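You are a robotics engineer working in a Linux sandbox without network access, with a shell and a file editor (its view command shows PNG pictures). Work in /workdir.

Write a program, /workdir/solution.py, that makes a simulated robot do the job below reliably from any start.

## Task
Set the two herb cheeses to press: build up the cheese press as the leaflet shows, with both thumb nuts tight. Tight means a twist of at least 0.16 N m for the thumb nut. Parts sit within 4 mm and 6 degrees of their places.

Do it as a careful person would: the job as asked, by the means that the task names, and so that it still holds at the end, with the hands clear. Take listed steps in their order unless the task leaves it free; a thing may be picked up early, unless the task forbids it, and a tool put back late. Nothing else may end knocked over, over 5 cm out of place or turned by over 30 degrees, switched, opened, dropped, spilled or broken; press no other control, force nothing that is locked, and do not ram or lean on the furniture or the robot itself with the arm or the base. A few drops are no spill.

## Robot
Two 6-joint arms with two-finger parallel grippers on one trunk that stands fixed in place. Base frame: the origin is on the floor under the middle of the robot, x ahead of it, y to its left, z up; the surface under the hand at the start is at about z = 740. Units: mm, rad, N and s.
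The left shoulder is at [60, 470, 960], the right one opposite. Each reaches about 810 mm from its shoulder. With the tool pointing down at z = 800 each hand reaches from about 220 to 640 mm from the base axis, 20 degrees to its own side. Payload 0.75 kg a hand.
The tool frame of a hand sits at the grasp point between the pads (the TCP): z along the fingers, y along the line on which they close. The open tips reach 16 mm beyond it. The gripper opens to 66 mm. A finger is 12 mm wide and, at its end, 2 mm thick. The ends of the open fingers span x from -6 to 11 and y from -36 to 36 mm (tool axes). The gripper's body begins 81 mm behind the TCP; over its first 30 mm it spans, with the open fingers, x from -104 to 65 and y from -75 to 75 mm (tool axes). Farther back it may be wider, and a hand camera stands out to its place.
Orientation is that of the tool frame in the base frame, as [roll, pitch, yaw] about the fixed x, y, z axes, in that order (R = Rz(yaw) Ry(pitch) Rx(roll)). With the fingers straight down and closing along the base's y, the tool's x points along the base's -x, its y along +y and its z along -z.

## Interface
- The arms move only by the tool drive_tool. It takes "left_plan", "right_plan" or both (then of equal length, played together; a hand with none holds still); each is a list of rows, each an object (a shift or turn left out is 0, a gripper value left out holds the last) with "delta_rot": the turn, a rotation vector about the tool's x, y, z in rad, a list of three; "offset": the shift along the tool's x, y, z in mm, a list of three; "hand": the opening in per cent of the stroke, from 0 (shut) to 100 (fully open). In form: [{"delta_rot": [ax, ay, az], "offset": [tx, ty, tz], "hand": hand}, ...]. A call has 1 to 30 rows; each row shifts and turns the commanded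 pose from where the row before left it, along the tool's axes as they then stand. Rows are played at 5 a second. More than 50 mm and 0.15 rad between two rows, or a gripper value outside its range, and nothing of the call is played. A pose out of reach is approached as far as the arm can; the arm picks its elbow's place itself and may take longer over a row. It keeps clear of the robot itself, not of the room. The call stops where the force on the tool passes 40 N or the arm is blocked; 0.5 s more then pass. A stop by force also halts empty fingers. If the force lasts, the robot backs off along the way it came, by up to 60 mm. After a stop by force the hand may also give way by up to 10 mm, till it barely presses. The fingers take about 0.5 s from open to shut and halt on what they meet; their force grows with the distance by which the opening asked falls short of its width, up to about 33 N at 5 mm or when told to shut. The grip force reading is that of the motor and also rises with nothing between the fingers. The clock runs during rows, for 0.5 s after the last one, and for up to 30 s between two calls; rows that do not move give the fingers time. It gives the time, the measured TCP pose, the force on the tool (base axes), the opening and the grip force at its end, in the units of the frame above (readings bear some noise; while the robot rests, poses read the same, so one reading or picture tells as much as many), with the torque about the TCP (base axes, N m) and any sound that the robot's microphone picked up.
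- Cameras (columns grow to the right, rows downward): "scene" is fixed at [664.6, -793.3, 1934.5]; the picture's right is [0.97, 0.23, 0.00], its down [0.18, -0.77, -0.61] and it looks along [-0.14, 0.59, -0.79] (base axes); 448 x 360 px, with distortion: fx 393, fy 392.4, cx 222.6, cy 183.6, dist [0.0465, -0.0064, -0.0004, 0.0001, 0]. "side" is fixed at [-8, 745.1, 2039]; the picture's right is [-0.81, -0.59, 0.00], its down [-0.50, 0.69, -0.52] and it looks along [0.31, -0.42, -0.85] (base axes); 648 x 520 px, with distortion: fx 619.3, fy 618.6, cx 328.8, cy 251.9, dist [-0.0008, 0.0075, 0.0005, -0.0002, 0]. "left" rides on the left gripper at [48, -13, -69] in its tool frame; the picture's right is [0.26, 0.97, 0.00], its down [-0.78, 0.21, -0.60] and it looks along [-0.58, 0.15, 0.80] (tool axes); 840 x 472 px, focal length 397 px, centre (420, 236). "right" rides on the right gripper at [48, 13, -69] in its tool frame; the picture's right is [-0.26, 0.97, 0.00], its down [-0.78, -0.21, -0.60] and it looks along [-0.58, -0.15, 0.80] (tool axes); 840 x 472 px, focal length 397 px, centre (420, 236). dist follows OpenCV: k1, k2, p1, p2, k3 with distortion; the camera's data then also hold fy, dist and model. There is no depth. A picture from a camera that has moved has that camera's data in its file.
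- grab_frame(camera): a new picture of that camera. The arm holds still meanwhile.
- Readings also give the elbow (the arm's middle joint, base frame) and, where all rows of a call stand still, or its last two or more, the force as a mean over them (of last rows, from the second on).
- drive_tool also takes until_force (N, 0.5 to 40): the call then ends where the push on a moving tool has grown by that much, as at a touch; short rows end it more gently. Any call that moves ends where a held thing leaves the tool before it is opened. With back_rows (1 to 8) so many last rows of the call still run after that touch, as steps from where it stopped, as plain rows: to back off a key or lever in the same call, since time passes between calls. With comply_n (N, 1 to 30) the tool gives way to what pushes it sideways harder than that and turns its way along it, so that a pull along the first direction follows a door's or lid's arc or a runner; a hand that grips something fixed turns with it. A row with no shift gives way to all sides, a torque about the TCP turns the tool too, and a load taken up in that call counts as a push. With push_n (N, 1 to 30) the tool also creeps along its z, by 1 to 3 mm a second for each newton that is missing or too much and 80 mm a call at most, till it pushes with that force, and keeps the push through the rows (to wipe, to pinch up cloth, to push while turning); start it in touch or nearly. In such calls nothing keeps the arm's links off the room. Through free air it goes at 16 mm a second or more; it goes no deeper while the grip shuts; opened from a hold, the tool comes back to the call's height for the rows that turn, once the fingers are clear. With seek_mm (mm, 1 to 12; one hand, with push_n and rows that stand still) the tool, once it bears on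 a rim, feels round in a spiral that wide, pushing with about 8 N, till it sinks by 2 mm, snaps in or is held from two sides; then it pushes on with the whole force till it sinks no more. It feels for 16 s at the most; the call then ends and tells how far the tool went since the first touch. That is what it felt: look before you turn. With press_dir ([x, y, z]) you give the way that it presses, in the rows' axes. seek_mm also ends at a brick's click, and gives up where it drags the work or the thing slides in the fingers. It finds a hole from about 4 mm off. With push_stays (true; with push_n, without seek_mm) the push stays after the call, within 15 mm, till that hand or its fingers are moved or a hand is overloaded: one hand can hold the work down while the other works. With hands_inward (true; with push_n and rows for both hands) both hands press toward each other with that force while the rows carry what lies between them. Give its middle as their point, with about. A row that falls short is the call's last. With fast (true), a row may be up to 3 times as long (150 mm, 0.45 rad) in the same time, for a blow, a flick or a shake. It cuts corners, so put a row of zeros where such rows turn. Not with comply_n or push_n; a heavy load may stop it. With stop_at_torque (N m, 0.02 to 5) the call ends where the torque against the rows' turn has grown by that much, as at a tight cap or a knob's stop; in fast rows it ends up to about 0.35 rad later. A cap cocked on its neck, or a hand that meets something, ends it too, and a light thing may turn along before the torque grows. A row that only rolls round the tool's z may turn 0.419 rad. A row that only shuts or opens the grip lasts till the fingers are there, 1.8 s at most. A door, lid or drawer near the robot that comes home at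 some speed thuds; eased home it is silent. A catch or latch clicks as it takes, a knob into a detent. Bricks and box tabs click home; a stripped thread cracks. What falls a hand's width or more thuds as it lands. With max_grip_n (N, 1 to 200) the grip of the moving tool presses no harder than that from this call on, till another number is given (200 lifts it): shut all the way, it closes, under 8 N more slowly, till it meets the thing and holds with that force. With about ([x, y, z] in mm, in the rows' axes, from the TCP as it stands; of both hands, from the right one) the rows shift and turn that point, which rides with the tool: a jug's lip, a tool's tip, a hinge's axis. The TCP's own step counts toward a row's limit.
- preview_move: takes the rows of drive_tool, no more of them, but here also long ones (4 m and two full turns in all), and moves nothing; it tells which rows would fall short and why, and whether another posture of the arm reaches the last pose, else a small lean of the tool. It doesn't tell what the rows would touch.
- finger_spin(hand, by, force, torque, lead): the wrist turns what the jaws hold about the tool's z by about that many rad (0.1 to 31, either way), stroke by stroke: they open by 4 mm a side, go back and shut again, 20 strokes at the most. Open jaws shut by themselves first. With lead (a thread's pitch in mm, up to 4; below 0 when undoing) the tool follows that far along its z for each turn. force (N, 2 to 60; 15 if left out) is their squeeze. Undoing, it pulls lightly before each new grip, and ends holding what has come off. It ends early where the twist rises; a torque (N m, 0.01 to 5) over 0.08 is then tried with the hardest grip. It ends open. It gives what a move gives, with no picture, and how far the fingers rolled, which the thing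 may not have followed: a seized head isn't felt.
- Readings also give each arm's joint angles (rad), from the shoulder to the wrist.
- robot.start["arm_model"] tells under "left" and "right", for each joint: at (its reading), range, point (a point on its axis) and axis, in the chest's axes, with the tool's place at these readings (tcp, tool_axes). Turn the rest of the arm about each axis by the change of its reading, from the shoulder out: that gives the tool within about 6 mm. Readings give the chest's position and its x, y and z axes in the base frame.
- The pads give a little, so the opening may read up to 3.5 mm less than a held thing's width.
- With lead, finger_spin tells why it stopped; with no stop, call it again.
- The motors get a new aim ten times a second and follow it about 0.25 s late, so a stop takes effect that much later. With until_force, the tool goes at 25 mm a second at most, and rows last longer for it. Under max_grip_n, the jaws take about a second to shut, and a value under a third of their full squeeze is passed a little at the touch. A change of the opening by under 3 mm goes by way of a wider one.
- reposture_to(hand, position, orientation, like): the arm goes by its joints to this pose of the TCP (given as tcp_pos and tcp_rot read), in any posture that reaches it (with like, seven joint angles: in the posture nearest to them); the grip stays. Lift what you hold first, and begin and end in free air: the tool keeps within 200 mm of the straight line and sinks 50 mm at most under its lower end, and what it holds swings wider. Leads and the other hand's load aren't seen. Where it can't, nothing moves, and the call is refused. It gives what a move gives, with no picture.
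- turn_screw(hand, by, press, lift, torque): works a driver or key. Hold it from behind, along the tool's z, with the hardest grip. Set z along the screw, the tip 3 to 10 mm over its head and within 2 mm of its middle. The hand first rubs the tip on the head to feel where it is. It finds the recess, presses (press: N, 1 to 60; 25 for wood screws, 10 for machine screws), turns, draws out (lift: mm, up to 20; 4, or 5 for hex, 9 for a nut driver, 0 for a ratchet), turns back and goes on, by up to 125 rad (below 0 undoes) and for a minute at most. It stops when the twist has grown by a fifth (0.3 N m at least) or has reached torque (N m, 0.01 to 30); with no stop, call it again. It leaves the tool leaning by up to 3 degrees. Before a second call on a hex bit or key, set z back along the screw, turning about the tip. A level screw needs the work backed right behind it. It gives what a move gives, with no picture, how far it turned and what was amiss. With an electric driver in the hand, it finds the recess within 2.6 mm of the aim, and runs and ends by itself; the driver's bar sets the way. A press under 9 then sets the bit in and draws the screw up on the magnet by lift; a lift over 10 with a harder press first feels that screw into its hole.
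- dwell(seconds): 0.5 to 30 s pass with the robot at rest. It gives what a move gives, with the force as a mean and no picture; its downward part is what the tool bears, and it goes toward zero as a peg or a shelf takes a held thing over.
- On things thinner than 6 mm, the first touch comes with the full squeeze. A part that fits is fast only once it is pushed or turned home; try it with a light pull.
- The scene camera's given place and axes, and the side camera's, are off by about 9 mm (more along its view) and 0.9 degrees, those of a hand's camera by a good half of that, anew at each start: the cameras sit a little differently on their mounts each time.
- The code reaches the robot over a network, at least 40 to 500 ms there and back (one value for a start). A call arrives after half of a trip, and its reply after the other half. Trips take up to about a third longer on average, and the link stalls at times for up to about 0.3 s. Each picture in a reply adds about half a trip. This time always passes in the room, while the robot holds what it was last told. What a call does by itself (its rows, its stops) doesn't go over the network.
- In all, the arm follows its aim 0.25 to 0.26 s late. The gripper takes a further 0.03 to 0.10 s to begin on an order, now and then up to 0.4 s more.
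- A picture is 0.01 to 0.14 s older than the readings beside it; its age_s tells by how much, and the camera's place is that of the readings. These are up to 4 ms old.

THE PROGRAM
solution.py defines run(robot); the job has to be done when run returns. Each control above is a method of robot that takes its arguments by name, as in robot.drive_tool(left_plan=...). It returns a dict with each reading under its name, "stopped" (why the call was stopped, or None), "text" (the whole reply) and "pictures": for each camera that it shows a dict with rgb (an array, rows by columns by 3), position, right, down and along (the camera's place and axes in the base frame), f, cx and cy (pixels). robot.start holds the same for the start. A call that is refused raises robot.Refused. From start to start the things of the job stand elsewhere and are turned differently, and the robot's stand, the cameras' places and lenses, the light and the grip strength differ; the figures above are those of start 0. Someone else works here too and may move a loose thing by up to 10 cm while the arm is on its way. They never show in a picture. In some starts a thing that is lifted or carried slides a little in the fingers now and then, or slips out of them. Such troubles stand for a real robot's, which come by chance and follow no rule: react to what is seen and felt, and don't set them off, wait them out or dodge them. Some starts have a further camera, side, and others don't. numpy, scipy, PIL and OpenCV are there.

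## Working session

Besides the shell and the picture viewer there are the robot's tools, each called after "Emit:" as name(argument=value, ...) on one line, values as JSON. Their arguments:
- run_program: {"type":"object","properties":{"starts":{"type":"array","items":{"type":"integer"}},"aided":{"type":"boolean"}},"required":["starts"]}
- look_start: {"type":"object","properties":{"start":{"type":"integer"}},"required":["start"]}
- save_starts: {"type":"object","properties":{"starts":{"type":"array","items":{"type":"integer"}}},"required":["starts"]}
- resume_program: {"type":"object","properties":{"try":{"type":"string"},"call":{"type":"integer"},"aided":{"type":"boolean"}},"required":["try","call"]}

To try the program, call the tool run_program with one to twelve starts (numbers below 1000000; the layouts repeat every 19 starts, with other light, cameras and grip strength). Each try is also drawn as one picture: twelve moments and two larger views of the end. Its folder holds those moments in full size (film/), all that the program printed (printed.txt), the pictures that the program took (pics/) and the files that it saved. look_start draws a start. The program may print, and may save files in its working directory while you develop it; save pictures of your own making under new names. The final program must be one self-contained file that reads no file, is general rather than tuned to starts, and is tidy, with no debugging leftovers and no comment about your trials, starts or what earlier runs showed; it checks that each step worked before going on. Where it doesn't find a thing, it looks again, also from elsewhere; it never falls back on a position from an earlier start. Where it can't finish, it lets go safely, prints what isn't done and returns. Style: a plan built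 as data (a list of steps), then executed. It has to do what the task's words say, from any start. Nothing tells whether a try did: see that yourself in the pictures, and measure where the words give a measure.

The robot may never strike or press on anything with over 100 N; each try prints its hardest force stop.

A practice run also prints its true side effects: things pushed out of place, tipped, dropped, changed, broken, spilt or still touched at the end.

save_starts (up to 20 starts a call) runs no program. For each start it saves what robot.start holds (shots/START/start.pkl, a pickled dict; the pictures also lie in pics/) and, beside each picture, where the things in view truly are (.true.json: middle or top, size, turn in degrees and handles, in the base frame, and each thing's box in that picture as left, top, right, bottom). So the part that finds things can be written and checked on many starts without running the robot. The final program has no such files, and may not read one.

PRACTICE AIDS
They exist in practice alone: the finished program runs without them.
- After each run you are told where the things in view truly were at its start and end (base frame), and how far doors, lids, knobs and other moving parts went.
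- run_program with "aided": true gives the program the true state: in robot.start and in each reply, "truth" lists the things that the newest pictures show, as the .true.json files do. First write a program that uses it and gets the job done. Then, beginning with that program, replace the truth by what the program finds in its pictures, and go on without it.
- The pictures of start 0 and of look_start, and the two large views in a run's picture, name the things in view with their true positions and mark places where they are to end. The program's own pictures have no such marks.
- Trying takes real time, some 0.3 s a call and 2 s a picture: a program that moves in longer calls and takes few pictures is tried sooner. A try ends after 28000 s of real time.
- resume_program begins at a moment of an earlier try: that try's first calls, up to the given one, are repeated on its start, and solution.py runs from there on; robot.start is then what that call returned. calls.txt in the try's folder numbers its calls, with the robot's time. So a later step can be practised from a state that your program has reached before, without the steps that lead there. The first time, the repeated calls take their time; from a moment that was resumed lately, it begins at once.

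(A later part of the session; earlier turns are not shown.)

Emit:
run_program(starts=[21,22,23,24,25,26,27,28,29,30,31,32], aided=true)

```text
start 21: the program ran to its end; ended at 2202 s after 1211 calls; force stops 0; side effects: none; picture: runs/034_start21/film.png
truly, at the start (base frame, mm): cheese press base middle [322.0, -69.0, 830.0], turned 2.0 degrees; whey tray middle [378.0, 300.0, 751.0], turned 69.0 degrees; draining grid middle [510.0, 138.0, 757.0], turned -92.0 degrees; pressing bar middle [624.0, -357.0, 748.0], turned 93.0 degrees; cheese mould middle [313.0, 81.0, 770.0], turned 16.0 degrees; herb cheese middle [495.0, -463.0, 763.0], turned -91.0 degrees; wooden follower middle [564.0, -163.0, 760.0], turned 104.0 degrees; press spring middle [304.0, -210.0, 758.0], turned 123.0 degrees; brass washer middle [245.0, -245.0, 743.0], turned -165.0 degrees; cheese mould middle [576.0, 458.0, 770.0], turned -37.0 degrees; herb cheese middle [388.0, -473.0, 763.0], turned -148.0 degrees; wooden follower middle [596.0, 2.0, 760.0], turned 160.0 degrees; press spring middle [627.0, -177.0, 758.0], turned -103.0 degrees; brass washer middle [398.0, -605.0, 743.0], turned -79.0 degrees; thumb nut middle [698.0, -388.0, 749.0], turned 11.0 degrees; thumb nut middle [550.0, -246.0, 749.0], turned 49.0 degrees
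truly, at the end (base frame, mm): cheese press base middle [322.0, -70.0, 830.0], turned 2.0 degrees; whey tray middle [323.0, -70.0, 764.0], turned 3.0 degrees; draining grid middle [325.0, -72.0, 774.0], turned -177.0 degrees; pressing bar middle [322.0, -70.0, 860.0], turned -178.0 degrees; cheese mould middle [368.0, -69.0, 792.0], turned -33.0 degrees; herb cheese middle [282.0, -75.0, 789.0], turned -33.0 degrees; wooden follower middle [369.0, -69.0, 832.0], turned 115.0 degrees; press spring middle [217.0, -73.0, 886.0], turned 137.0 degrees; brass washer middle [216.0, -74.0, 907.0], turned -139.0 degrees; cheese mould middle [282.0, -75.0, 792.0], turned -166.0 degrees; herb cheese middle [368.0, -69.0, 789.0], turned -94.0 degrees; wooden follower middle [283.0, -75.0, 832.0], turned 65.0 degrees; press spring middle [425.0, -65.0, 886.0], turned -87.0 degrees; brass washer middle [426.0, -66.0, 907.0], turned 72.0 degrees; thumb nut middle [426.0, -66.0, 920.0], turned 130.0 degrees; thumb nut middle [217.0, -74.0, 920.0], turned 76.0 degrees
Setback while trying to fit the tray: the tray does not go into its place
Setback while trying to fit the second mould: the mould is not where it was
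Setback while trying to fit the first washer: the right arm stopped short (stopped in row 28 (right hand): the held thing left the tool; the commanded pose is now the measured one)
The first nut is tight: 0.24 N m beyond its free run.
The second nut is tight: 0.25 N m beyond its free run.
The cheeses are set to press.

start 22: the program ran to its end; ended at 2024 s after 1250 calls; force stops 0; side effects: none; picture: runs/034_start22/film.png
truly, at the start (base frame, mm): cheese press base middle [437.0, -115.0, 830.0], turned -163.0 degrees; whey tray middle [383.0, 125.0, 751.0], turned -95.0 degrees; draining grid middle [588.0, 87.0, 757.0], turned 75.0 degrees; pressing bar middle [280.0, -536.0, 748.0], turned -70.0 degrees; cheese mould middle [383.0, 353.0, 770.0], turned 54.0 degrees; herb cheese middle [425.0, -316.0, 771.0], turned 3.0 degrees; wooden follower middle [558.0, -367.0, 760.0], turned -88.0 degrees; press spring middle [725.0, -494.0, 758.0], turned -110.0 degrees; brass washer middle [647.0, -613.0, 743.0], turned 160.0 degrees; cheese mould middle [583.0, 311.0, 770.0], turned 114.0 degrees; herb cheese middle [516.0, -501.0, 763.0], turned 5.0 degrees; wooden follower middle [542.0, -674.0, 760.0], turned -49.0 degrees; press spring middle [603.0, -576.0, 758.0], turned -127.0 degrees; brass washer middle [636.0, -261.0, 743.0], turned 41.0 degrees; thumb nut middle [383.0, -561.0, 749.0], turned -34.0 degrees; thumb nut middle [282.0, -265.0, 749.0], turned -29.0 degrees
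truly, at the end (base frame, mm): cheese press base middle [436.0, -115.0, 830.0], turned -163.0 degrees; whey tray middle [437.0, -116.0, 764.0], turned -163.0 degrees; draining grid middle [440.0, -117.0, 774.0], turned 17.0 degrees; pressing bar middle [437.0, -115.0, 860.0], turned -163.0 degrees; cheese mould middle [481.0, -105.0, 792.0], turned -136.0 degrees; herb cheese middle [482.0, -104.0, 789.0], turned 125.0 degrees; wooden follower middle [482.0, -104.0, 832.0], turned -51.0 degrees; press spring middle [535.0, -85.0, 886.0], turned -69.0 degrees; brass washer middle [336.0, -146.0, 907.0], turned -131.0 degrees; cheese mould middle [400.0, -129.0, 792.0], turned -22.0 degrees; herb cheese middle [400.0, -130.0, 789.0], turned 67.0 degrees; wooden follower middle [401.0, -129.0, 832.0], turned 44.0 degrees; press spring middle [336.0, -147.0, 886.0], turned -63.0 degrees; brass washer middle [537.0, -84.0, 907.0], turned 61.0 degrees; thumb nut middle [537.0, -84.0, 920.0], turned -117.0 degrees; thumb nut middle [336.0, -146.0, 920.0], turned -15.0 degrees
Setback while trying to fit the tray: the tray is not where it was
Setback while trying to fit the second mould: the mould is not where it was
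The first nut is tight: 0.29 N m beyond its free run.
Setback while trying to tighten the second nut: the right hand does not settle around the nut
The second nut is tight: 0.24 N m beyond its free run.
The cheeses are set to press.

start 23: the program ran to its end; ended at 1382 s after 721 calls; force stops 0; side effects: none; picture: runs/034_start23/film.png
truly, at the start (base frame, mm): cheese press base middle [461.0, -50.0, 830.0], turned 42.0 degrees; whey tray middle [401.0, 191.0, 751.0], turned 178.0 degrees; draining grid middle [587.0, 190.0, 757.0], turned -105.0 degrees; pressing bar middle [641.0, -417.0, 748.0], turned 91.0 degrees; cheese mould middle [529.0, 483.0, 770.0], turned -165.0 degrees; herb cheese middle [340.0, -380.0, 763.0], turned 57.0 degrees; wooden follower middle [545.0, -235.0, 760.0], turned -83.0 degrees; press spring middle [657.0, -49.0, 758.0], turned -71.0 degrees; brass washer middle [266.0, -438.0, 743.0], turned 133.0 degrees; cheese mould middle [302.0, 299.0, 770.0], turned -37.0 degrees; herb cheese middle [479.0, -425.0, 763.0], turned -29.0 degrees; wooden follower middle [566.0, -313.0, 760.0], turned 93.0 degrees; press spring middle [697.0, -314.0, 758.0], turned -77.0 degrees; brass washer middle [580.0, -397.0, 743.0], turned 34.0 degrees; thumb nut middle [656.0, -118.0, 749.0], turned -20.0 degrees; thumb nut middle [311.0, -216.0, 749.0], turned 123.0 degrees
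truly, at the end (base frame, mm): cheese press base middle [461.0, -50.0, 830.0], turned 42.0 degrees; whey tray middle [461.0, -50.0, 764.0], turned -138.0 degrees; draining grid middle [462.0, -52.0, 774.0], turned -138.0 degrees; pressing bar middle [641.0, -417.0, 748.0], turned 91.0 degrees; cheese mould middle [290.0, 0.0, 770.0], turned -178.0 degrees; herb cheese middle [340.0, -380.0, 763.0], turned 57.0 degrees; wooden follower middle [545.0, -235.0, 760.0], turned -83.0 degrees; press spring middle [657.0, -49.0, 758.0], turned -71.0 degrees; brass washer middle [266.0, -438.0, 743.0], turned 133.0 degrees; cheese mould middle [494.0, -23.0, 792.0], turned -84.0 degrees; herb cheese middle [479.0, -425.0, 763.0], turned -29.0 degrees; wooden follower middle [566.0, -313.0, 760.0], turned 93.0 degrees; press spring middle [697.0, -314.0, 758.0], turned -77.0 degrees; brass washer middle [580.0, -397.0, 743.0], turned 34.0 degrees; thumb nut middle [656.0, -118.0, 749.0], turned -20.0 degrees; thumb nut middle [311.0, -216.0, 749.0], turned 123.0 degrees
Setback while trying to fit the grid: the fingers missed the grid
Setback while trying to fit the first mould: the mould sits askew
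Setback while trying to fit the first mould: the mould sits askew
Setback while trying to fit the first mould: the mould sits askew
Setback while trying to fit the first mould: the mould sits askew
Setback while trying to fit the first mould: the mould sits askew
Not done: fit the first mould; fit the second mould; fit the first cheese; fit the second cheese; fit the first follower; fit the second follower; make room for the last parts; fit the bar; fit the first spring; fit the second spring; fit the first washer; fit the second washer; fit the first nut; fit the second nut; tighten the first nut; tighten the second nut

start 24: the program ran to its end; ended at 2367 s after 1341 calls; force stops 0; side effects: none; picture: runs/034_start24/film.png
truly, at the start (base frame, mm): cheese press base middle [377.0, 59.0, 830.0], turned -45.0 degrees; whey tray middle [516.0, 302.0, 751.0], turned 15.0 degrees; draining grid middle [646.0, 56.0, 757.0], turned 109.0 degrees; pressing bar middle [719.0, -275.0, 748.0], turned -39.0 degrees; cheese mould middle [501.0, 442.0, 770.0], turned -165.0 degrees; herb cheese middle [540.0, -120.0, 763.0], turned 177.0 degrees; wooden follower middle [328.0, -137.0, 760.0], turned 5.0 degrees; press spring middle [616.0, -91.0, 758.0], turned -68.0 degrees; brass washer middle [230.0, -246.0, 743.0], turned 23.0 degrees; cheese mould middle [724.0, 396.0, 770.0], turned 9.0 degrees; herb cheese middle [282.0, -313.0, 763.0], turned 119.0 degrees; wooden follower middle [703.0, -427.0, 760.0], turned 50.0 degrees; press spring middle [523.0, -187.0, 758.0], turned 17.0 degrees; brass washer middle [524.0, -232.0, 743.0], turned 117.0 degrees; thumb nut middle [470.0, -316.0, 749.0], turned 5.0 degrees; thumb nut middle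 [625.0, -406.0, 749.0], turned -167.0 degrees
truly, at the end (base frame, mm): cheese press base middle [376.0, 58.0, 830.0], turned -46.0 degrees; whey tray middle [377.0, 57.0, 764.0], turned -46.0 degrees; draining grid middle [377.0, 55.0, 774.0], turned -46.0 degrees; pressing bar middle [377.0, 57.0, 860.0], turned 134.0 degrees; cheese mould middle [346.0, 86.0, 792.0], turned -80.0 degrees; herb cheese middle [407.0, 25.0, 789.0], turned 172.0 degrees; wooden follower middle [407.0, 25.0, 832.0], turned -148.0 degrees; press spring middle [303.0, 132.0, 886.0], turned -29.0 degrees; brass washer middle [449.0, -18.0, 907.0], turned -106.0 degrees; cheese mould middle [407.0, 24.0, 792.0], turned -45.0 degrees; herb cheese middle [345.0, 87.0, 789.0], turned -26.0 degrees; wooden follower middle [345.0, 88.0, 832.0], turned 99.0 degrees; press spring middle [448.0, -18.0, 886.0], turned 24.0 degrees; brass washer middle [303.0, 133.0, 907.0], turned 60.0 degrees; thumb nut middle [326.0, 101.0, 877.0], turned 130.0 degrees; thumb nut middle [450.0, -17.0, 920.0], turned -123.0 degrees
Setback while trying to fit the first mould: the mould sits askew
Setback while trying to fit the second mould: the mould sits askew
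Setback while trying to fit the first cheese: the cheese is not where it was
Setback while trying to tighten the first nut: the right hand does not settle around the nut
Setback while trying to tighten the first nut: the right hand does not settle around the nut
The first nut is tight: 0.39 N m beyond its free run.
Setback while trying to tighten the second nut: the fingers missed the nut
Setback while trying to tighten the second nut: the nut is not seen on its rod
Setback while trying to tighten the second nut: the nut is not seen on its rod
Setback while trying to tighten the second nut: the nut is not seen on its rod
Setback while trying to tighten the second nut: the nut is not seen on its rod
Setback while trying to tighten the second nut: the nut is not seen on its rod
Not done: tighten the second nut

start 25: the program ran to its end; ended at 1997 s after 1125 calls; force stops 0; side effects: none; picture: runs/034_start25/film.png
truly, at the start (base frame, mm): cheese press base middle [449.0, -55.0, 830.0], turned -98.0 degrees; whey tray middle [356.0, 207.0, 751.0], turned 59.0 degrees; draining grid middle [516.0, 201.0, 757.0], turned -97.0 degrees; pressing bar middle [560.0, -499.0, 748.0], turned 91.0 degrees; cheese mould middle [433.0, 395.0, 770.0], turned 37.0 degrees; herb cheese middle [453.0, -337.0, 771.0], turned -39.0 degrees; wooden follower middle [608.0, -43.0, 760.0], turned -47.0 degrees; press spring middle [426.0, -499.0, 758.0], turned -121.0 degrees; brass washer middle [473.0, -541.0, 743.0], turned 31.0 degrees; cheese mould middle [674.0, 401.0, 770.0], turned -16.0 degrees; herb cheese middle [410.0, -578.0, 763.0], turned 1.0 degrees; wooden follower middle [469.0, -437.0, 760.0], turned 76.0 degrees; press spring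 middle [355.0, -403.0, 758.0], turned 72.0 degrees; brass washer middle [762.0, -491.0, 743.0], turned 1.0 degrees; thumb nut middle [592.0, -177.0, 749.0], turned -96.0 degrees; thumb nut middle [663.0, -252.0, 749.0], turned -180.0 degrees
truly, at the end (base frame, mm): cheese press base middle [449.0, -55.0, 830.0], turned -98.0 degrees; whey tray middle [449.0, -55.0, 764.0], turned -98.0 degrees; draining grid middle [451.0, -56.0, 774.0], turned -98.0 degrees; pressing bar middle [449.0, -55.0, 860.0], turned -98.0 degrees; cheese mould middle [446.0, -99.0, 792.0], turned 168.0 degrees; herb cheese middle [445.0, -100.0, 789.0], turned -33.0 degrees; wooden follower middle [457.0, -11.0, 832.0], turned -71.0 degrees; press spring middle [434.0, -159.0, 886.0], turned -77.0 degrees; brass washer middle [433.0, -159.0, 907.0], turned 99.0 degrees; cheese mould middle [457.0, -12.0, 792.0], turned -2.0 degrees; herb cheese middle [456.0, -12.0, 789.0], turned -135.0 degrees; wooden follower middle [447.0, -99.0, 832.0], turned 94.0 degrees; press spring middle [464.0, 48.0, 886.0], turned -47.0 degrees; brass washer middle [464.0, 50.0, 907.0], turned 52.0 degrees; thumb nut middle [434.0, -159.0, 920.0], turned -82.0 degrees; thumb nut middle [464.0, 49.0, 920.0], turned -133.0 degrees
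Setback while trying to fit the grid: the grid is not where it was
The first nut is tight: 0.24 N m beyond its free run.
The second nut is tight: 0.27 N m beyond its free run.
The cheeses are set to press.

start 26: the program ran to its end; ended at 2174 s after 1269 calls; force stops 0; side effects: none; picture: runs/034_start26/film.png
truly, at the start (base frame, mm): cheese press base middle [516.0, -60.0, 830.0], turned -86.0 degrees; whey tray middle [361.0, 275.0, 751.0], turned 166.0 degrees; draining grid middle [536.0, 234.0, 757.0], turned -104.0 degrees; pressing bar middle [624.0, -285.0, 748.0], turned -87.0 degrees; cheese mould middle [658.0, 197.0, 770.0], turned -160.0 degrees; herb cheese middle [431.0, -323.0, 771.0], turned 112.0 degrees; wooden follower middle [767.0, -441.0, 760.0], turned 108.0 degrees; press spring middle [413.0, -427.0, 758.0], turned -179.0 degrees; brass washer middle [564.0, -541.0, 743.0], turned 69.0 degrees; cheese mould middle [547.0, 433.0, 770.0], turned 47.0 degrees; herb cheese middle [376.0, -60.0, 763.0], turned -13.0 degrees; wooden follower middle [447.0, -508.0, 760.0], turned -8.0 degrees; press spring middle [705.0, -322.0, 758.0], turned -50.0 degrees; brass washer middle [563.0, -411.0, 743.0], turned 132.0 degrees; thumb nut middle [527.0, -303.0, 749.0], turned 67.0 degrees; thumb nut middle [344.0, -496.0, 749.0], turned -36.0 degrees
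truly, at the end (base frame, mm): cheese press base middle [513.0, -59.0, 830.0], turned -84.0 degrees; whey tray middle [514.0, -59.0, 764.0], turned 96.0 degrees; draining grid middle [515.0, -57.0, 774.0], turned -85.0 degrees; pressing bar middle [512.0, -60.0, 860.0], turned -85.0 degrees; cheese mould middle [520.0, -99.0, 792.0], turned 39.0 degrees; herb cheese middle [519.0, -100.0, 789.0], turned 131.0 degrees; wooden follower middle [520.0, -99.0, 832.0], turned 120.0 degrees; press spring middle [523.0, -165.0, 886.0], turned 177.0 degrees; brass washer middle [502.0, 46.0, 907.0], turned -142.0 degrees; cheese mould middle [512.0, -14.0, 792.0], turned -58.0 degrees; wooden follower middle [513.0, -13.0, 832.0], turned -129.0 degrees; press spring middle [503.0, 46.0, 886.0], turned -26.0 degrees; brass washer middle [523.0, -165.0, 907.0], turned 160.0 degrees; thumb nut middle [523.0, -164.0, 920.0], turned 110.0 degrees; thumb nut middle [503.0, 45.0, 920.0], turned -115.0 degrees; lollipop middle [360.0, 765.0, 780.0], turned -90.0 degrees
Setback while trying to fit the second washer: the washer is not where it was
Setback while trying to fit the second washer: the washer does not go into its place
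The first nut is tight: 0.25 N m beyond its free run.
The second nut is tight: 0.27 N m beyond its free run.
The cheeses are set to press.

start 27: the program ran to its end; ended at 2068 s after 1135 calls; force stops 0; side effects: none; picture: runs/034_start27/film.png
truly, at the start (base frame, mm): cheese press base middle [373.0, -13.0, 830.0], turned 47.0 degrees; whey tray middle [359.0, 313.0, 751.0], turned 4.0 degrees; draining grid middle [600.0, 244.0, 757.0], turned 16.0 degrees; pressing bar middle [671.0, -429.0, 748.0], turned -173.0 degrees; cheese mould middle [373.0, 441.0, 770.0], turned -70.0 degrees; herb cheese middle [492.0, -454.0, 763.0], turned -14.0 degrees; wooden follower middle [557.0, -176.0, 760.0], turned -84.0 degrees; press spring middle [534.0, -237.0, 758.0], turned 129.0 degrees; brass washer middle [535.0, -561.0, 743.0], turned 26.0 degrees; cheese mould middle [607.0, 397.0, 770.0], turned -58.0 degrees; herb cheese middle [605.0, -537.0, 763.0], turned 178.0 degrees; wooden follower middle [613.0, -76.0, 760.0], turned -156.0 degrees; press spring middle [574.0, -343.0, 758.0], turned 113.0 degrees; brass washer middle [348.0, -349.0, 743.0], turned -177.0 degrees; thumb nut middle [297.0, -468.0, 749.0], turned 162.0 degrees; thumb nut middle [608.0, -255.0, 749.0], turned 62.0 degrees
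truly, at the end (base frame, mm): cheese press base middle [372.0, -12.0, 830.0], turned 48.0 degrees; whey tray middle [373.0, -13.0, 764.0], turned -132.0 degrees; draining grid middle [374.0, -13.0, 774.0], turned 48.0 degrees; pressing bar middle [372.0, -12.0, 860.0], turned -132.0 degrees; cheese mould middle [345.0, -44.0, 792.0], turned -143.0 degrees; herb cheese middle [403.0, 19.0, 789.0], turned -120.0 degrees; wooden follower middle [403.0, 21.0, 832.0], turned -61.0 degrees; press spring middle [442.0, 66.0, 886.0], turned 67.0 degrees; brass washer middle [301.0, -91.0, 907.0], turned 103.0 degrees; cheese mould middle [403.0, 20.0, 792.0], turned -44.0 degrees; herb cheese middle [346.0, -45.0, 789.0], turned -83.0 degrees; wooden follower middle [346.0, -44.0, 832.0], turned -38.0 degrees; press spring middle [301.0, -91.0, 886.0], turned 164.0 degrees; brass washer middle [442.0, 65.0, 907.0], turned 80.0 degrees; thumb nut middle [302.0, -91.0, 920.0], turned -133.0 degrees; thumb nut middle [442.0, 66.0, 920.0], turned -136.0 degrees
Setback while trying to fit the first cheese: the right arm stopped short (stopped in row 4 (right hand): the held thing left the tool; the commanded pose is now the measured one)
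Setback while trying to fit the second washer: the right arm stopped short (stopped in row 14 (right hand): the held thing left the tool; the commanded pose is now the measured one)
The first nut is tight: 0.25 N m beyond its free run.
Setback while trying to tighten the second nut: the left hand does not settle around the nut
The second nut is tight: 0.26 N m beyond its free run.
The cheeses are set to press.

start 28: the program ran to its end; ended at 1256 s after 399 calls; force stops 0; side effects: none; picture: runs/034_start28/film.png
truly, at the start (base frame, mm): cheese press base middle [383.0, -60.0, 830.0], turned 8.0 degrees; whey tray middle [347.0, 130.0, 751.0], turned 47.0 degrees; draining grid middle [650.0, 312.0, 757.0], turned -84.0 degrees; pressing bar middle [634.0, -321.0, 748.0], turned -90.0 degrees; cheese mould middle [602.0, 132.0, 770.0], turned 103.0 degrees; herb cheese middle [631.0, 18.0, 763.0], turned -77.0 degrees; wooden follower middle [314.0, -356.0, 760.0], turned -93.0 degrees; press spring middle [534.0, -342.0, 758.0], turned -88.0 degrees; brass washer middle [578.0, -373.0, 743.0], turned 90.0 degrees; cheese mould middle [400.0, 411.0, 770.0], turned -82.0 degrees; herb cheese middle [537.0, -244.0, 763.0], turned 106.0 degrees; wooden follower middle [704.0, -484.0, 760.0], turned 61.0 degrees; press spring middle [371.0, -382.0, 758.0], turned -114.0 degrees; brass washer middle [705.0, -347.0, 743.0], turned 55.0 degrees; thumb nut middle [541.0, -466.0, 749.0], turned -86.0 degrees; thumb nut middle [457.0, -495.0, 749.0], turned -62.0 degrees
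truly, at the end (base frame, mm): cheese press base middle [383.0, -60.0, 830.0], turned 8.0 degrees; whey tray middle [384.0, -59.0, 764.0], turned 8.0 degrees; draining grid middle [386.0, -57.0, 774.0], turned -172.0 degrees; pressing bar middle [634.0, -321.0, 748.0], turned -90.0 degrees; cheese mould middle [429.0, -51.0, 792.0], turned 97.0 degrees; herb cheese middle [631.0, 18.0, 763.0], turned -77.0 degrees; wooden follower middle [314.0, -356.0, 760.0], turned -93.0 degrees; press spring middle [534.0, -342.0, 758.0], turned -88.0 degrees; brass washer middle [578.0, -373.0, 743.0], turned 90.0 degrees; cheese mould middle [343.0, -64.0, 792.0], turned -41.0 degrees; herb cheese middle [537.0, -244.0, 763.0], turned 106.0 degrees; wooden follower middle [704.0, -484.0, 760.0], turned 61.0 degrees; press spring middle [371.0, -382.0, 758.0], turned -114.0 degrees; brass washer middle [705.0, -347.0, 743.0], turned 55.0 degrees; thumb nut middle [541.0, -466.0, 749.0], turned -86.0 degrees; thumb nut middle [457.0, -495.0, 749.0], turned -62.0 degrees
Setback while trying to fit the first cheese: no arm can bring the cheese to its place
Setback while trying to fit the first cheese: no arm can bring the cheese to its place
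Setback while trying to fit the first cheese: the cheese is not where it was
Setback while trying to fit the first cheese: the fingers missed the cheese
Setback while trying to fit the first cheese: the cheese is not where it was
Setback while trying to fit the first cheese: no arm can bring the cheese to its place
Setback while trying to fit the first cheese: no arm can bring the cheese to its place
Setback while trying to fit the first cheese: the cheese is not where it was
Setback while trying to fit the first cheese: the cheese is not where it was
Setback while trying to fit the first cheese: the cheese is not where it was
Not done: fit the first cheese; fit the second cheese; fit the first follower; fit the second follower; make room for the last parts; fit the bar; fit the first spring; fit the second spring; fit the first washer; fit the second washer; fit the first nut; fit the second nut; tighten the first nut; tighten the second nut

start 29: the program ran to its end; ended at 1698 s after 566 calls; force stops 0; side effects: none; picture: runs/034_start29/film.png
truly, at the start (base frame, mm): cheese press base middle [363.0, -53.0, 830.0], turned 179.0 degrees; whey tray middle [506.0, 149.0, 751.0], turned -90.0 degrees; draining grid middle [654.0, 50.0, 757.0], turned -58.0 degrees; pressing bar middle [622.0, -462.0, 748.0], turned -89.0 degrees; cheese mould middle [377.0, 174.0, 770.0], turned 108.0 degrees; herb cheese middle [715.0, -128.0, 763.0], turned -147.0 degrees; wooden follower middle [658.0, -254.0, 760.0], turned -77.0 degrees; press spring middle [719.0, -291.0, 758.0], turned 10.0 degrees; brass washer middle [436.0, -542.0, 743.0], turned -25.0 degrees; cheese mould middle [678.0, 389.0, 770.0], turned -37.0 degrees; herb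 cheese middle [462.0, -188.0, 763.0], turned -106.0 degrees; wooden follower middle [615.0, -125.0, 760.0], turned 75.0 degrees; press spring middle [429.0, -592.0, 758.0], turned 2.0 degrees; brass washer middle [533.0, -469.0, 743.0], turned -82.0 degrees; thumb nut middle [651.0, -645.0, 749.0], turned 71.0 degrees; thumb nut middle [307.0, -249.0, 749.0], turned 48.0 degrees
truly, at the end (base frame, mm): cheese press base middle [363.0, -53.0, 830.0], turned 179.0 degrees; whey tray middle [364.0, -53.0, 764.0], turned -1.0 degrees; draining grid middle [366.0, -55.0, 774.0], turned -1.0 degrees; pressing bar middle [622.0, -462.0, 748.0], turned -89.0 degrees; cheese mould middle [323.0, -54.0, 792.0], turned 19.0 degrees; herb cheese middle [715.0, -128.0, 763.0], turned -147.0 degrees; wooden follower middle [658.0, -254.0, 760.0], turned -77.0 degrees; press spring middle [719.0, -291.0, 758.0], turned 10.0 degrees; brass washer middle [436.0, -542.0, 743.0], turned -25.0 degrees; cheese mould middle [410.0, -57.0, 792.0], turned -66.0 degrees; herb cheese middle [462.0, -188.0, 763.0], turned -106.0 degrees; wooden follower middle [615.0, -125.0, 760.0], turned 75.0 degrees; press spring middle [429.0, -592.0, 758.0], turned 2.0 degrees; brass washer middle [533.0, -469.0, 743.0], turned -82.0 degrees; thumb nut middle [651.0, -645.0, 749.0], turned 71.0 degrees; thumb nut middle [307.0, -249.0, 749.0], turned 48.0 degrees
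Setback while trying to fit the second mould: the mould is not where it was
Setback while trying to fit the first cheese: no arm can bring the cheese to its place
Setback while trying to fit the first cheese: no arm can bring the cheese to its place
Setback while trying to fit the first cheese: the cheese is not where it was
Setback while trying to fit the first cheese: the fingers missed the cheese
Setback while trying to fit the first cheese: no arm can bring the cheese to its place
Setback while trying to fit the first cheese: the fingers missed the cheese
Setback while trying to fit the first cheese: the fingers missed the cheese
Setback while trying to fit the first cheese: the fingers missed the cheese
Setback while trying to fit the first cheese: no arm can bring the cheese to its place
Setback while trying to fit the first cheese: no arm can bring the cheese to its place
Not done: fit the first cheese; fit the second cheese; fit the first follower; fit the second follower; make room for the last parts; fit the bar; fit the first spring; fit the second spring; fit the first washer; fit the second washer; fit the first nut; fit the second nut; tighten the first nut; tighten the second nut

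start 30: the program ran to its end; ended at 690 s after 320 calls; force stops 0; side effects: none; picture: runs/034_start30/film.png
truly, at the start (base frame, mm): cheese press base middle [356.0, -46.0, 830.0], turned -87.0 degrees; whey tray middle [404.0, 235.0, 751.0], turned -96.0 degrees; draining grid middle [583.0, 191.0, 757.0], turned 3.0 degrees; pressing bar middle [655.0, -302.0, 748.0], turned 91.0 degrees; cheese mould middle [585.0, 357.0, 770.0], turned 177.0 degrees; herb cheese middle [658.0, -98.0, 763.0], turned 74.0 degrees; wooden follower middle [487.0, 16.0, 760.0], turned 140.0 degrees; press spring middle [348.0, -323.0, 758.0], turned 91.0 degrees; brass washer middle [279.0, -378.0, 743.0], turned -150.0 degrees; cheese mould middle [462.0, 439.0, 770.0], turned 60.0 degrees; herb cheese middle [550.0, -272.0, 763.0], turned 175.0 degrees; wooden follower middle [532.0, -544.0, 760.0], turned -180.0 degrees; press spring middle [471.0, -154.0, 758.0], turned 37.0 degrees; brass washer middle [549.0, -463.0, 743.0], turned -7.0 degrees; thumb nut middle [532.0, -102.0, 749.0], turned -152.0 degrees; thumb nut middle [530.0, -396.0, 749.0], turned 90.0 degrees
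truly, at the end (base frame, mm): cheese press base middle [355.0, -46.0, 830.0], turned -87.0 degrees; whey tray middle [356.0, -47.0, 764.0], turned -87.0 degrees; draining grid middle [358.0, -49.0, 774.0], turned 93.0 degrees; pressing bar middle [655.0, -302.0, 748.0], turned 91.0 degrees; cheese mould middle [360.0, -93.0, 792.0], turned 124.0 degrees; herb cheese middle [658.0, -98.0, 763.0], turned 74.0 degrees; wooden follower middle [487.0, 16.0, 760.0], turned 140.0 degrees; press spring middle [348.0, -323.0, 758.0], turned 91.0 degrees; brass washer middle [279.0, -378.0, 743.0], turned -150.0 degrees; cheese mould middle [356.0, -7.0, 792.0], turned 103.0 degrees; herb cheese middle [360.0, -91.0, 789.0], turned 179.0 degrees; wooden follower middle [532.0, -544.0, 760.0], turned -180.0 degrees; press spring middle [471.0, -154.0, 758.0], turned 37.0 degrees; brass washer middle [549.0, -463.0, 743.0], turned -7.0 degrees; thumb nut middle [532.0, -102.0, 749.0], turned -152.0 degrees; thumb nut middle [530.0, -396.0, 749.0], turned 90.0 degrees
Setback while trying to fit the first cheese: the cheese did not stay in the press
Setback while trying to fit the first cheese: no arm can bring the cheese to its place
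Setback while trying to fit the first cheese: no arm can bring the cheese to its place
Setback while trying to fit the first cheese: no arm can bring the cheese to its place
Setback while trying to fit the first cheese: no arm can bring the cheese to its place
Setback while trying to fit the first cheese: no arm can bring the cheese to its place
Not done: fit the first cheese; fit the second cheese; fit the first follower; fit the second follower; make room for the last parts; fit the bar; fit the first spring; fit the second spring; fit the first washer; fit the second washer; fit the first nut; fit the second nut; tighten the first nut; tighten the second nut

start 31: the program ran to its end; ended at 2198 s after 1277 calls; force stops 0; side effects: none; picture: runs/034_start31/film.png
truly, at the start (base frame, mm): cheese press base middle [499.0, -37.0, 830.0], turned -88.0 degrees; whey tray middle [325.0, 241.0, 751.0], turned -107.0 degrees; draining grid middle [644.0, 235.0, 757.0], turned 170.0 degrees; pressing bar middle [625.0, -279.0, 748.0], turned -83.0 degrees; cheese mould middle [502.0, 186.0, 770.0], turned -31.0 degrees; herb cheese middle [640.0, -95.0, 763.0], turned 53.0 degrees; wooden follower middle [547.0, -221.0, 760.0], turned -104.0 degrees; press spring middle [581.0, -457.0, 758.0], turned 149.0 degrees; brass washer middle [433.0, -435.0, 743.0], turned 131.0 degrees; cheese mould middle [567.0, 372.0, 770.0], turned -112.0 degrees; herb cheese middle [368.0, 69.0, 763.0], turned -16.0 degrees; wooden follower middle [327.0, -512.0, 760.0], turned -138.0 degrees; press spring middle [558.0, -353.0, 758.0], turned -140.0 degrees; brass washer middle [613.0, -577.0, 743.0], turned 145.0 degrees; thumb nut middle [341.0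, -378.0, 749.0], turned 103.0 degrees; thumb nut middle [633.0, -473.0, 749.0], turned -77.0 degrees
truly, at the end (base frame, mm): cheese press base middle [497.0, -36.0, 830.0], turned -88.0 degrees; whey tray middle [498.0, -36.0, 764.0], turned -88.0 degrees; draining grid middle [500.0, -38.0, 774.0], turned 92.0 degrees; pressing bar middle [496.0, -35.0, 860.0], turned -88.0 degrees; cheese mould middle [503.0, -80.0, 792.0], turned 32.0 degrees; herb cheese middle [503.0, -78.0, 789.0], turned -2.0 degrees; wooden follower middle [504.0, -79.0, 832.0], turned -161.0 degrees; press spring middle [500.0, -140.0, 886.0], turned -178.0 degrees; brass washer middle [492.0, 68.0, 907.0], turned 3.0 degrees; cheese mould middle [499.0, 6.0, 792.0], turned -9.0 degrees; herb cheese middle [499.0, 4.0, 789.0], turned -27.0 degrees; wooden follower middle [500.0, 6.0, 832.0], turned 75.0 degrees; press spring middle [493.0, 69.0, 886.0], turned 172.0 degrees; brass washer middle [501.0, -140.0, 907.0], turned -177.0 degrees; thumb nut middle [493.0, 69.0, 920.0], turned -105.0 degrees; thumb nut middle [502.0, -141.0, 920.0], turned -15.0 degrees
Setback while trying to fit the second spring: the spring does not go into its place
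The first nut is tight: 0.27 N m beyond its free run.
The second nut is tight: 0.27 N m beyond its free run.
The cheeses are set to press.

start 32: the program ran to its end; ended at 2000 s after 1200 calls; force stops 0; side effects: none; picture: runs/034_start32/film.png
truly, at the start (base frame, mm): cheese press base middle [415.0, 44.0, 830.0], turned 152.0 degrees; whey tray middle [397.0, 259.0, 751.0], turned -38.0 degrees; draining grid middle [615.0, 288.0, 757.0], turned 41.0 degrees; pressing bar middle [598.0, -297.0, 748.0], turned -93.0 degrees; cheese mould middle [450.0, 462.0, 770.0], turned -39.0 degrees; herb cheese middle [697.0, -386.0, 763.0], turned -107.0 degrees; wooden follower middle [363.0, -156.0, 760.0], turned -26.0 degrees; press spring middle [492.0, -360.0, 758.0], turned 117.0 degrees; brass washer middle [618.0, -105.0, 743.0], turned 167.0 degrees; cheese mould middle [671.0, 477.0, 770.0], turned 156.0 degrees; herb cheese middle [473.0, -435.0, 763.0], turned -30.0 degrees; wooden follower middle [531.0, -278.0, 760.0], turned -1.0 degrees; press spring middle [570.0, -142.0, 758.0], turned -150.0 degrees; thumb nut middle [321.0, -441.0, 749.0], turned 58.0 degrees; thumb nut middle [558.0, -535.0, 749.0], turned -56.0 degrees; cheese slate middle [450.0, -240.0, 744.0], turned -90.0 degrees
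truly, at the end (base frame, mm): cheese press base middle [416.0, 44.0, 830.0], turned 152.0 degrees; whey tray middle [416.0, 44.0, 764.0], turned 153.0 degrees; draining grid middle [414.0, 43.0, 774.0], turned -28.0 degrees; pressing bar middle [416.0, 42.0, 860.0], turned -28.0 degrees; cheese mould middle [452.0, 23.0, 792.0], turned -112.0 degrees; herb cheese middle [376.0, 63.0, 789.0], turned -42.0 degrees; wooden follower middle [376.0, 65.0, 832.0], turned -171.0 degrees; press spring middle [323.0, 91.0, 886.0], turned 10.0 degrees; brass washer middle [508.0, -5.0, 907.0], turned -167.0 degrees; cheese mould middle [376.0, 64.0, 792.0], turned -8.0 degrees; herb cheese middle [453.0, 22.0, 789.0], turned -143.0 degrees; wooden follower middle [453.0, 23.0, 832.0], turned 40.0 degrees; press spring middle [509.0, -6.0, 886.0], turned -133.0 degrees; brass washer middle [322.0, 92.0, 907.0], turned -140.0 degrees; thumb nut middle [509.0, -5.0, 920.0], turned -41.0 degrees; thumb nut middle [323.0, 92.0, 920.0], turned -113.0 degrees
Setback while trying to fit the grid: the grid is not where it was
Setback while trying to tighten the first nut: the right hand does not settle around the nut
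The first nut is tight: 0.29 N m beyond its free run.
The second nut is tight: 0.27 N m beyond its free run.
The cheeses are set to press.
```

```bash
cd /workdir/runs; for s in 28 30; do echo == $s; grep -v -E " (lower|lift|held|truth|guess) " 034_start$s/trace.txt | cut -c1-200 | awk '/first cheese/{p=1} p' | head -32; done
```

```text
== 28
248 step name=fit the first cheese t=500.80 cpu=44.90 wall=396.98
264 examined spot=[537.09 -241.63 764.72] found=[428.34 -55.56 794.24] axis=[0.61 0.68 -0.41]
264 SETBACK why=no arm can bring the cheese to its place
271 examined spot=[428.34 -55.56 750.00] found=[428.23 -60.61 810.98] axis=[-0.06 0.04 1.00]
271 SETBACK why=no arm can bring the cheese to its place
278 examined spot=[428.23 -60.61 750.00] found=[428.37 -59.49 811.17] axis=[-0.16 0.10 0.98]
278 plan arm=right cost=13.43 direct=True tilt=-12.00 slant=(0 0 0) at=[432.12 -61.75 788.60] lie=10.98
281 hover sighting=(1.00 0.18 0.71 0.53 -37.20) moved=[-0.44 -0.53 -0.09]
281 SETBACK why=the cheese is not where it was
288 examined spot=[427.82 -60.01 750.00] found=[431.87 -55.40 810.89] axis=[-0.17 0.09 0.98]
288 plan arm=right cost=12.90 direct=True tilt=12.00 slant=(0 0 0) at=[435.81 -57.55 788.33] lie=11.24
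292 hover sighting=(0.64 0.43 0.91 0.91 -3.20) moved=[0.10 -0.28 -0.34]
298 hover sighting=(0.73 0.42 0.89 0.89 -6.80) moved=[0.54 -0.99 0.00]
307 down short=-0.06
308 shut opening=8.30
310 SETBACK why=the fingers missed the cheese
317 examined spot=[432.59 -56.70 750.00] found=[431.98 -50.18 810.62] axis=[-0.13 0.07 0.99]
317 plan arm=right cost=13.84 direct=True tilt=-12.00 slant=(0 0 0) at=[434.92 -51.87 787.87] lie=8.46
320 hover sighting=(1.00 0.31 0.72 0.72 -26.80) moved=[0.47 1.10 -0.67]
320 SETBACK why=the cheese is not where it was
328 examined spot=[432.40 -49.23 750.00] found=[433.18 -44.92 791.68] axis=[-0.30 -0.79 0.54]
328 SETBACK why=no arm can bring the cheese to its place
335 examined spot=[433.18 -44.92 750.00] found=[431.82 -44.55 801.20] axis=[-0.34 -0.72 0.61]
335 SETBACK why=no arm can bring the cheese to its place
342 examined spot=[431.82 -44.55 750.00] found=[432.52 -46.31 809.67] axis=[0.15 0.90 -0.40]
342 plan arm=left cost=29.15 direct=True tilt=-44.00 slant=(0 0 0) at=[429.18 -67.08 818.97] lie=113.86
348 hover sighting=(0.31 0.19 0.41 0.41 -25.80) moved=[-1.19 -0.12 -1.04]
348 SETBACK why=the cheese is not where it was
357 examined spot=[431.47 -46.44 750.00] found=[431.38 -49.40 815.54] axis=[-0.07 0.14 0.99]
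357 plan arm=right cost=9.86 direct=True tilt=-12.00 slant=(0 0 0) at=[433.07 -52.55 792.82] lie=8.94
360 hover sighting=(1.00 0.35 0.68 0.68 -26.40) moved=[-0.23 0.14 -0.50]
367 hover sighting=(1.00 0.33 0.53 0.53 -39.20) moved=[-0.25 0.34 -0.39]
== 30
233 step name=fit the first cheese t=402.80 cpu=40.81 wall=339.10
233 plan arm=right cost=3.82 direct=True tilt=0.00 slant=(0 0 0) at=[550.29 -276.27 740.28] lie=0.37
238 hover sighting=(1.00 0.84 1.00 1.00 36.20) moved=[0.10 -0.28 -0.01]
244 hover sighting=(1.00 0.89 1.00 1.00 45.20) moved=[-0.11 -0.00 0.01]
254 down short=0.24
255 shut opening=49.70
273 placed short=-1.27 error=[2.48 -0.92 -0.97] tilt=0.70
280 seat sighting=(2.00 0.22 0.89 0.89 -37.80) error=[2.13 -0.38 -0.00]
284 doubt hoped=(4.00 0.25 0.95 0.95 -54.20) rival=None error=None
284 SETBACK why=the cheese did not stay in the press
291 examined spot=[361.87 -97.91 750.00] found=[361.99 -93.77 787.95] axis=[-0.16 -0.12 0.98]
291 SETBACK why=no arm can bring the cheese to its place
298 examined spot=[361.99 -93.77 750.00] found=[361.43 -94.15 787.89] axis=[-0.05 -0.08 1.00]
298 SETBACK why=no arm can bring the cheese to its place
305 examined spot=[361.43 -94.15 750.00] found=[365.21 -96.09 802.28] axis=[0.98 0.18 -0.06]
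305 SETBACK why=no arm can bring the cheese to its place
312 examined spot=[365.21 -96.09 750.00] found=[364.81 -94.71 803.66] axis=[-0.86 -0.50 -0.08]
312 SETBACK why=no arm can bring the cheese to its place
319 examined spot=[364.81 -94.71 750.00] found=[365.05 -94.74 803.27] axis=[-0.85 -0.53 -0.08]
319 SETBACK why=no arm can bring the cheese to its place
```

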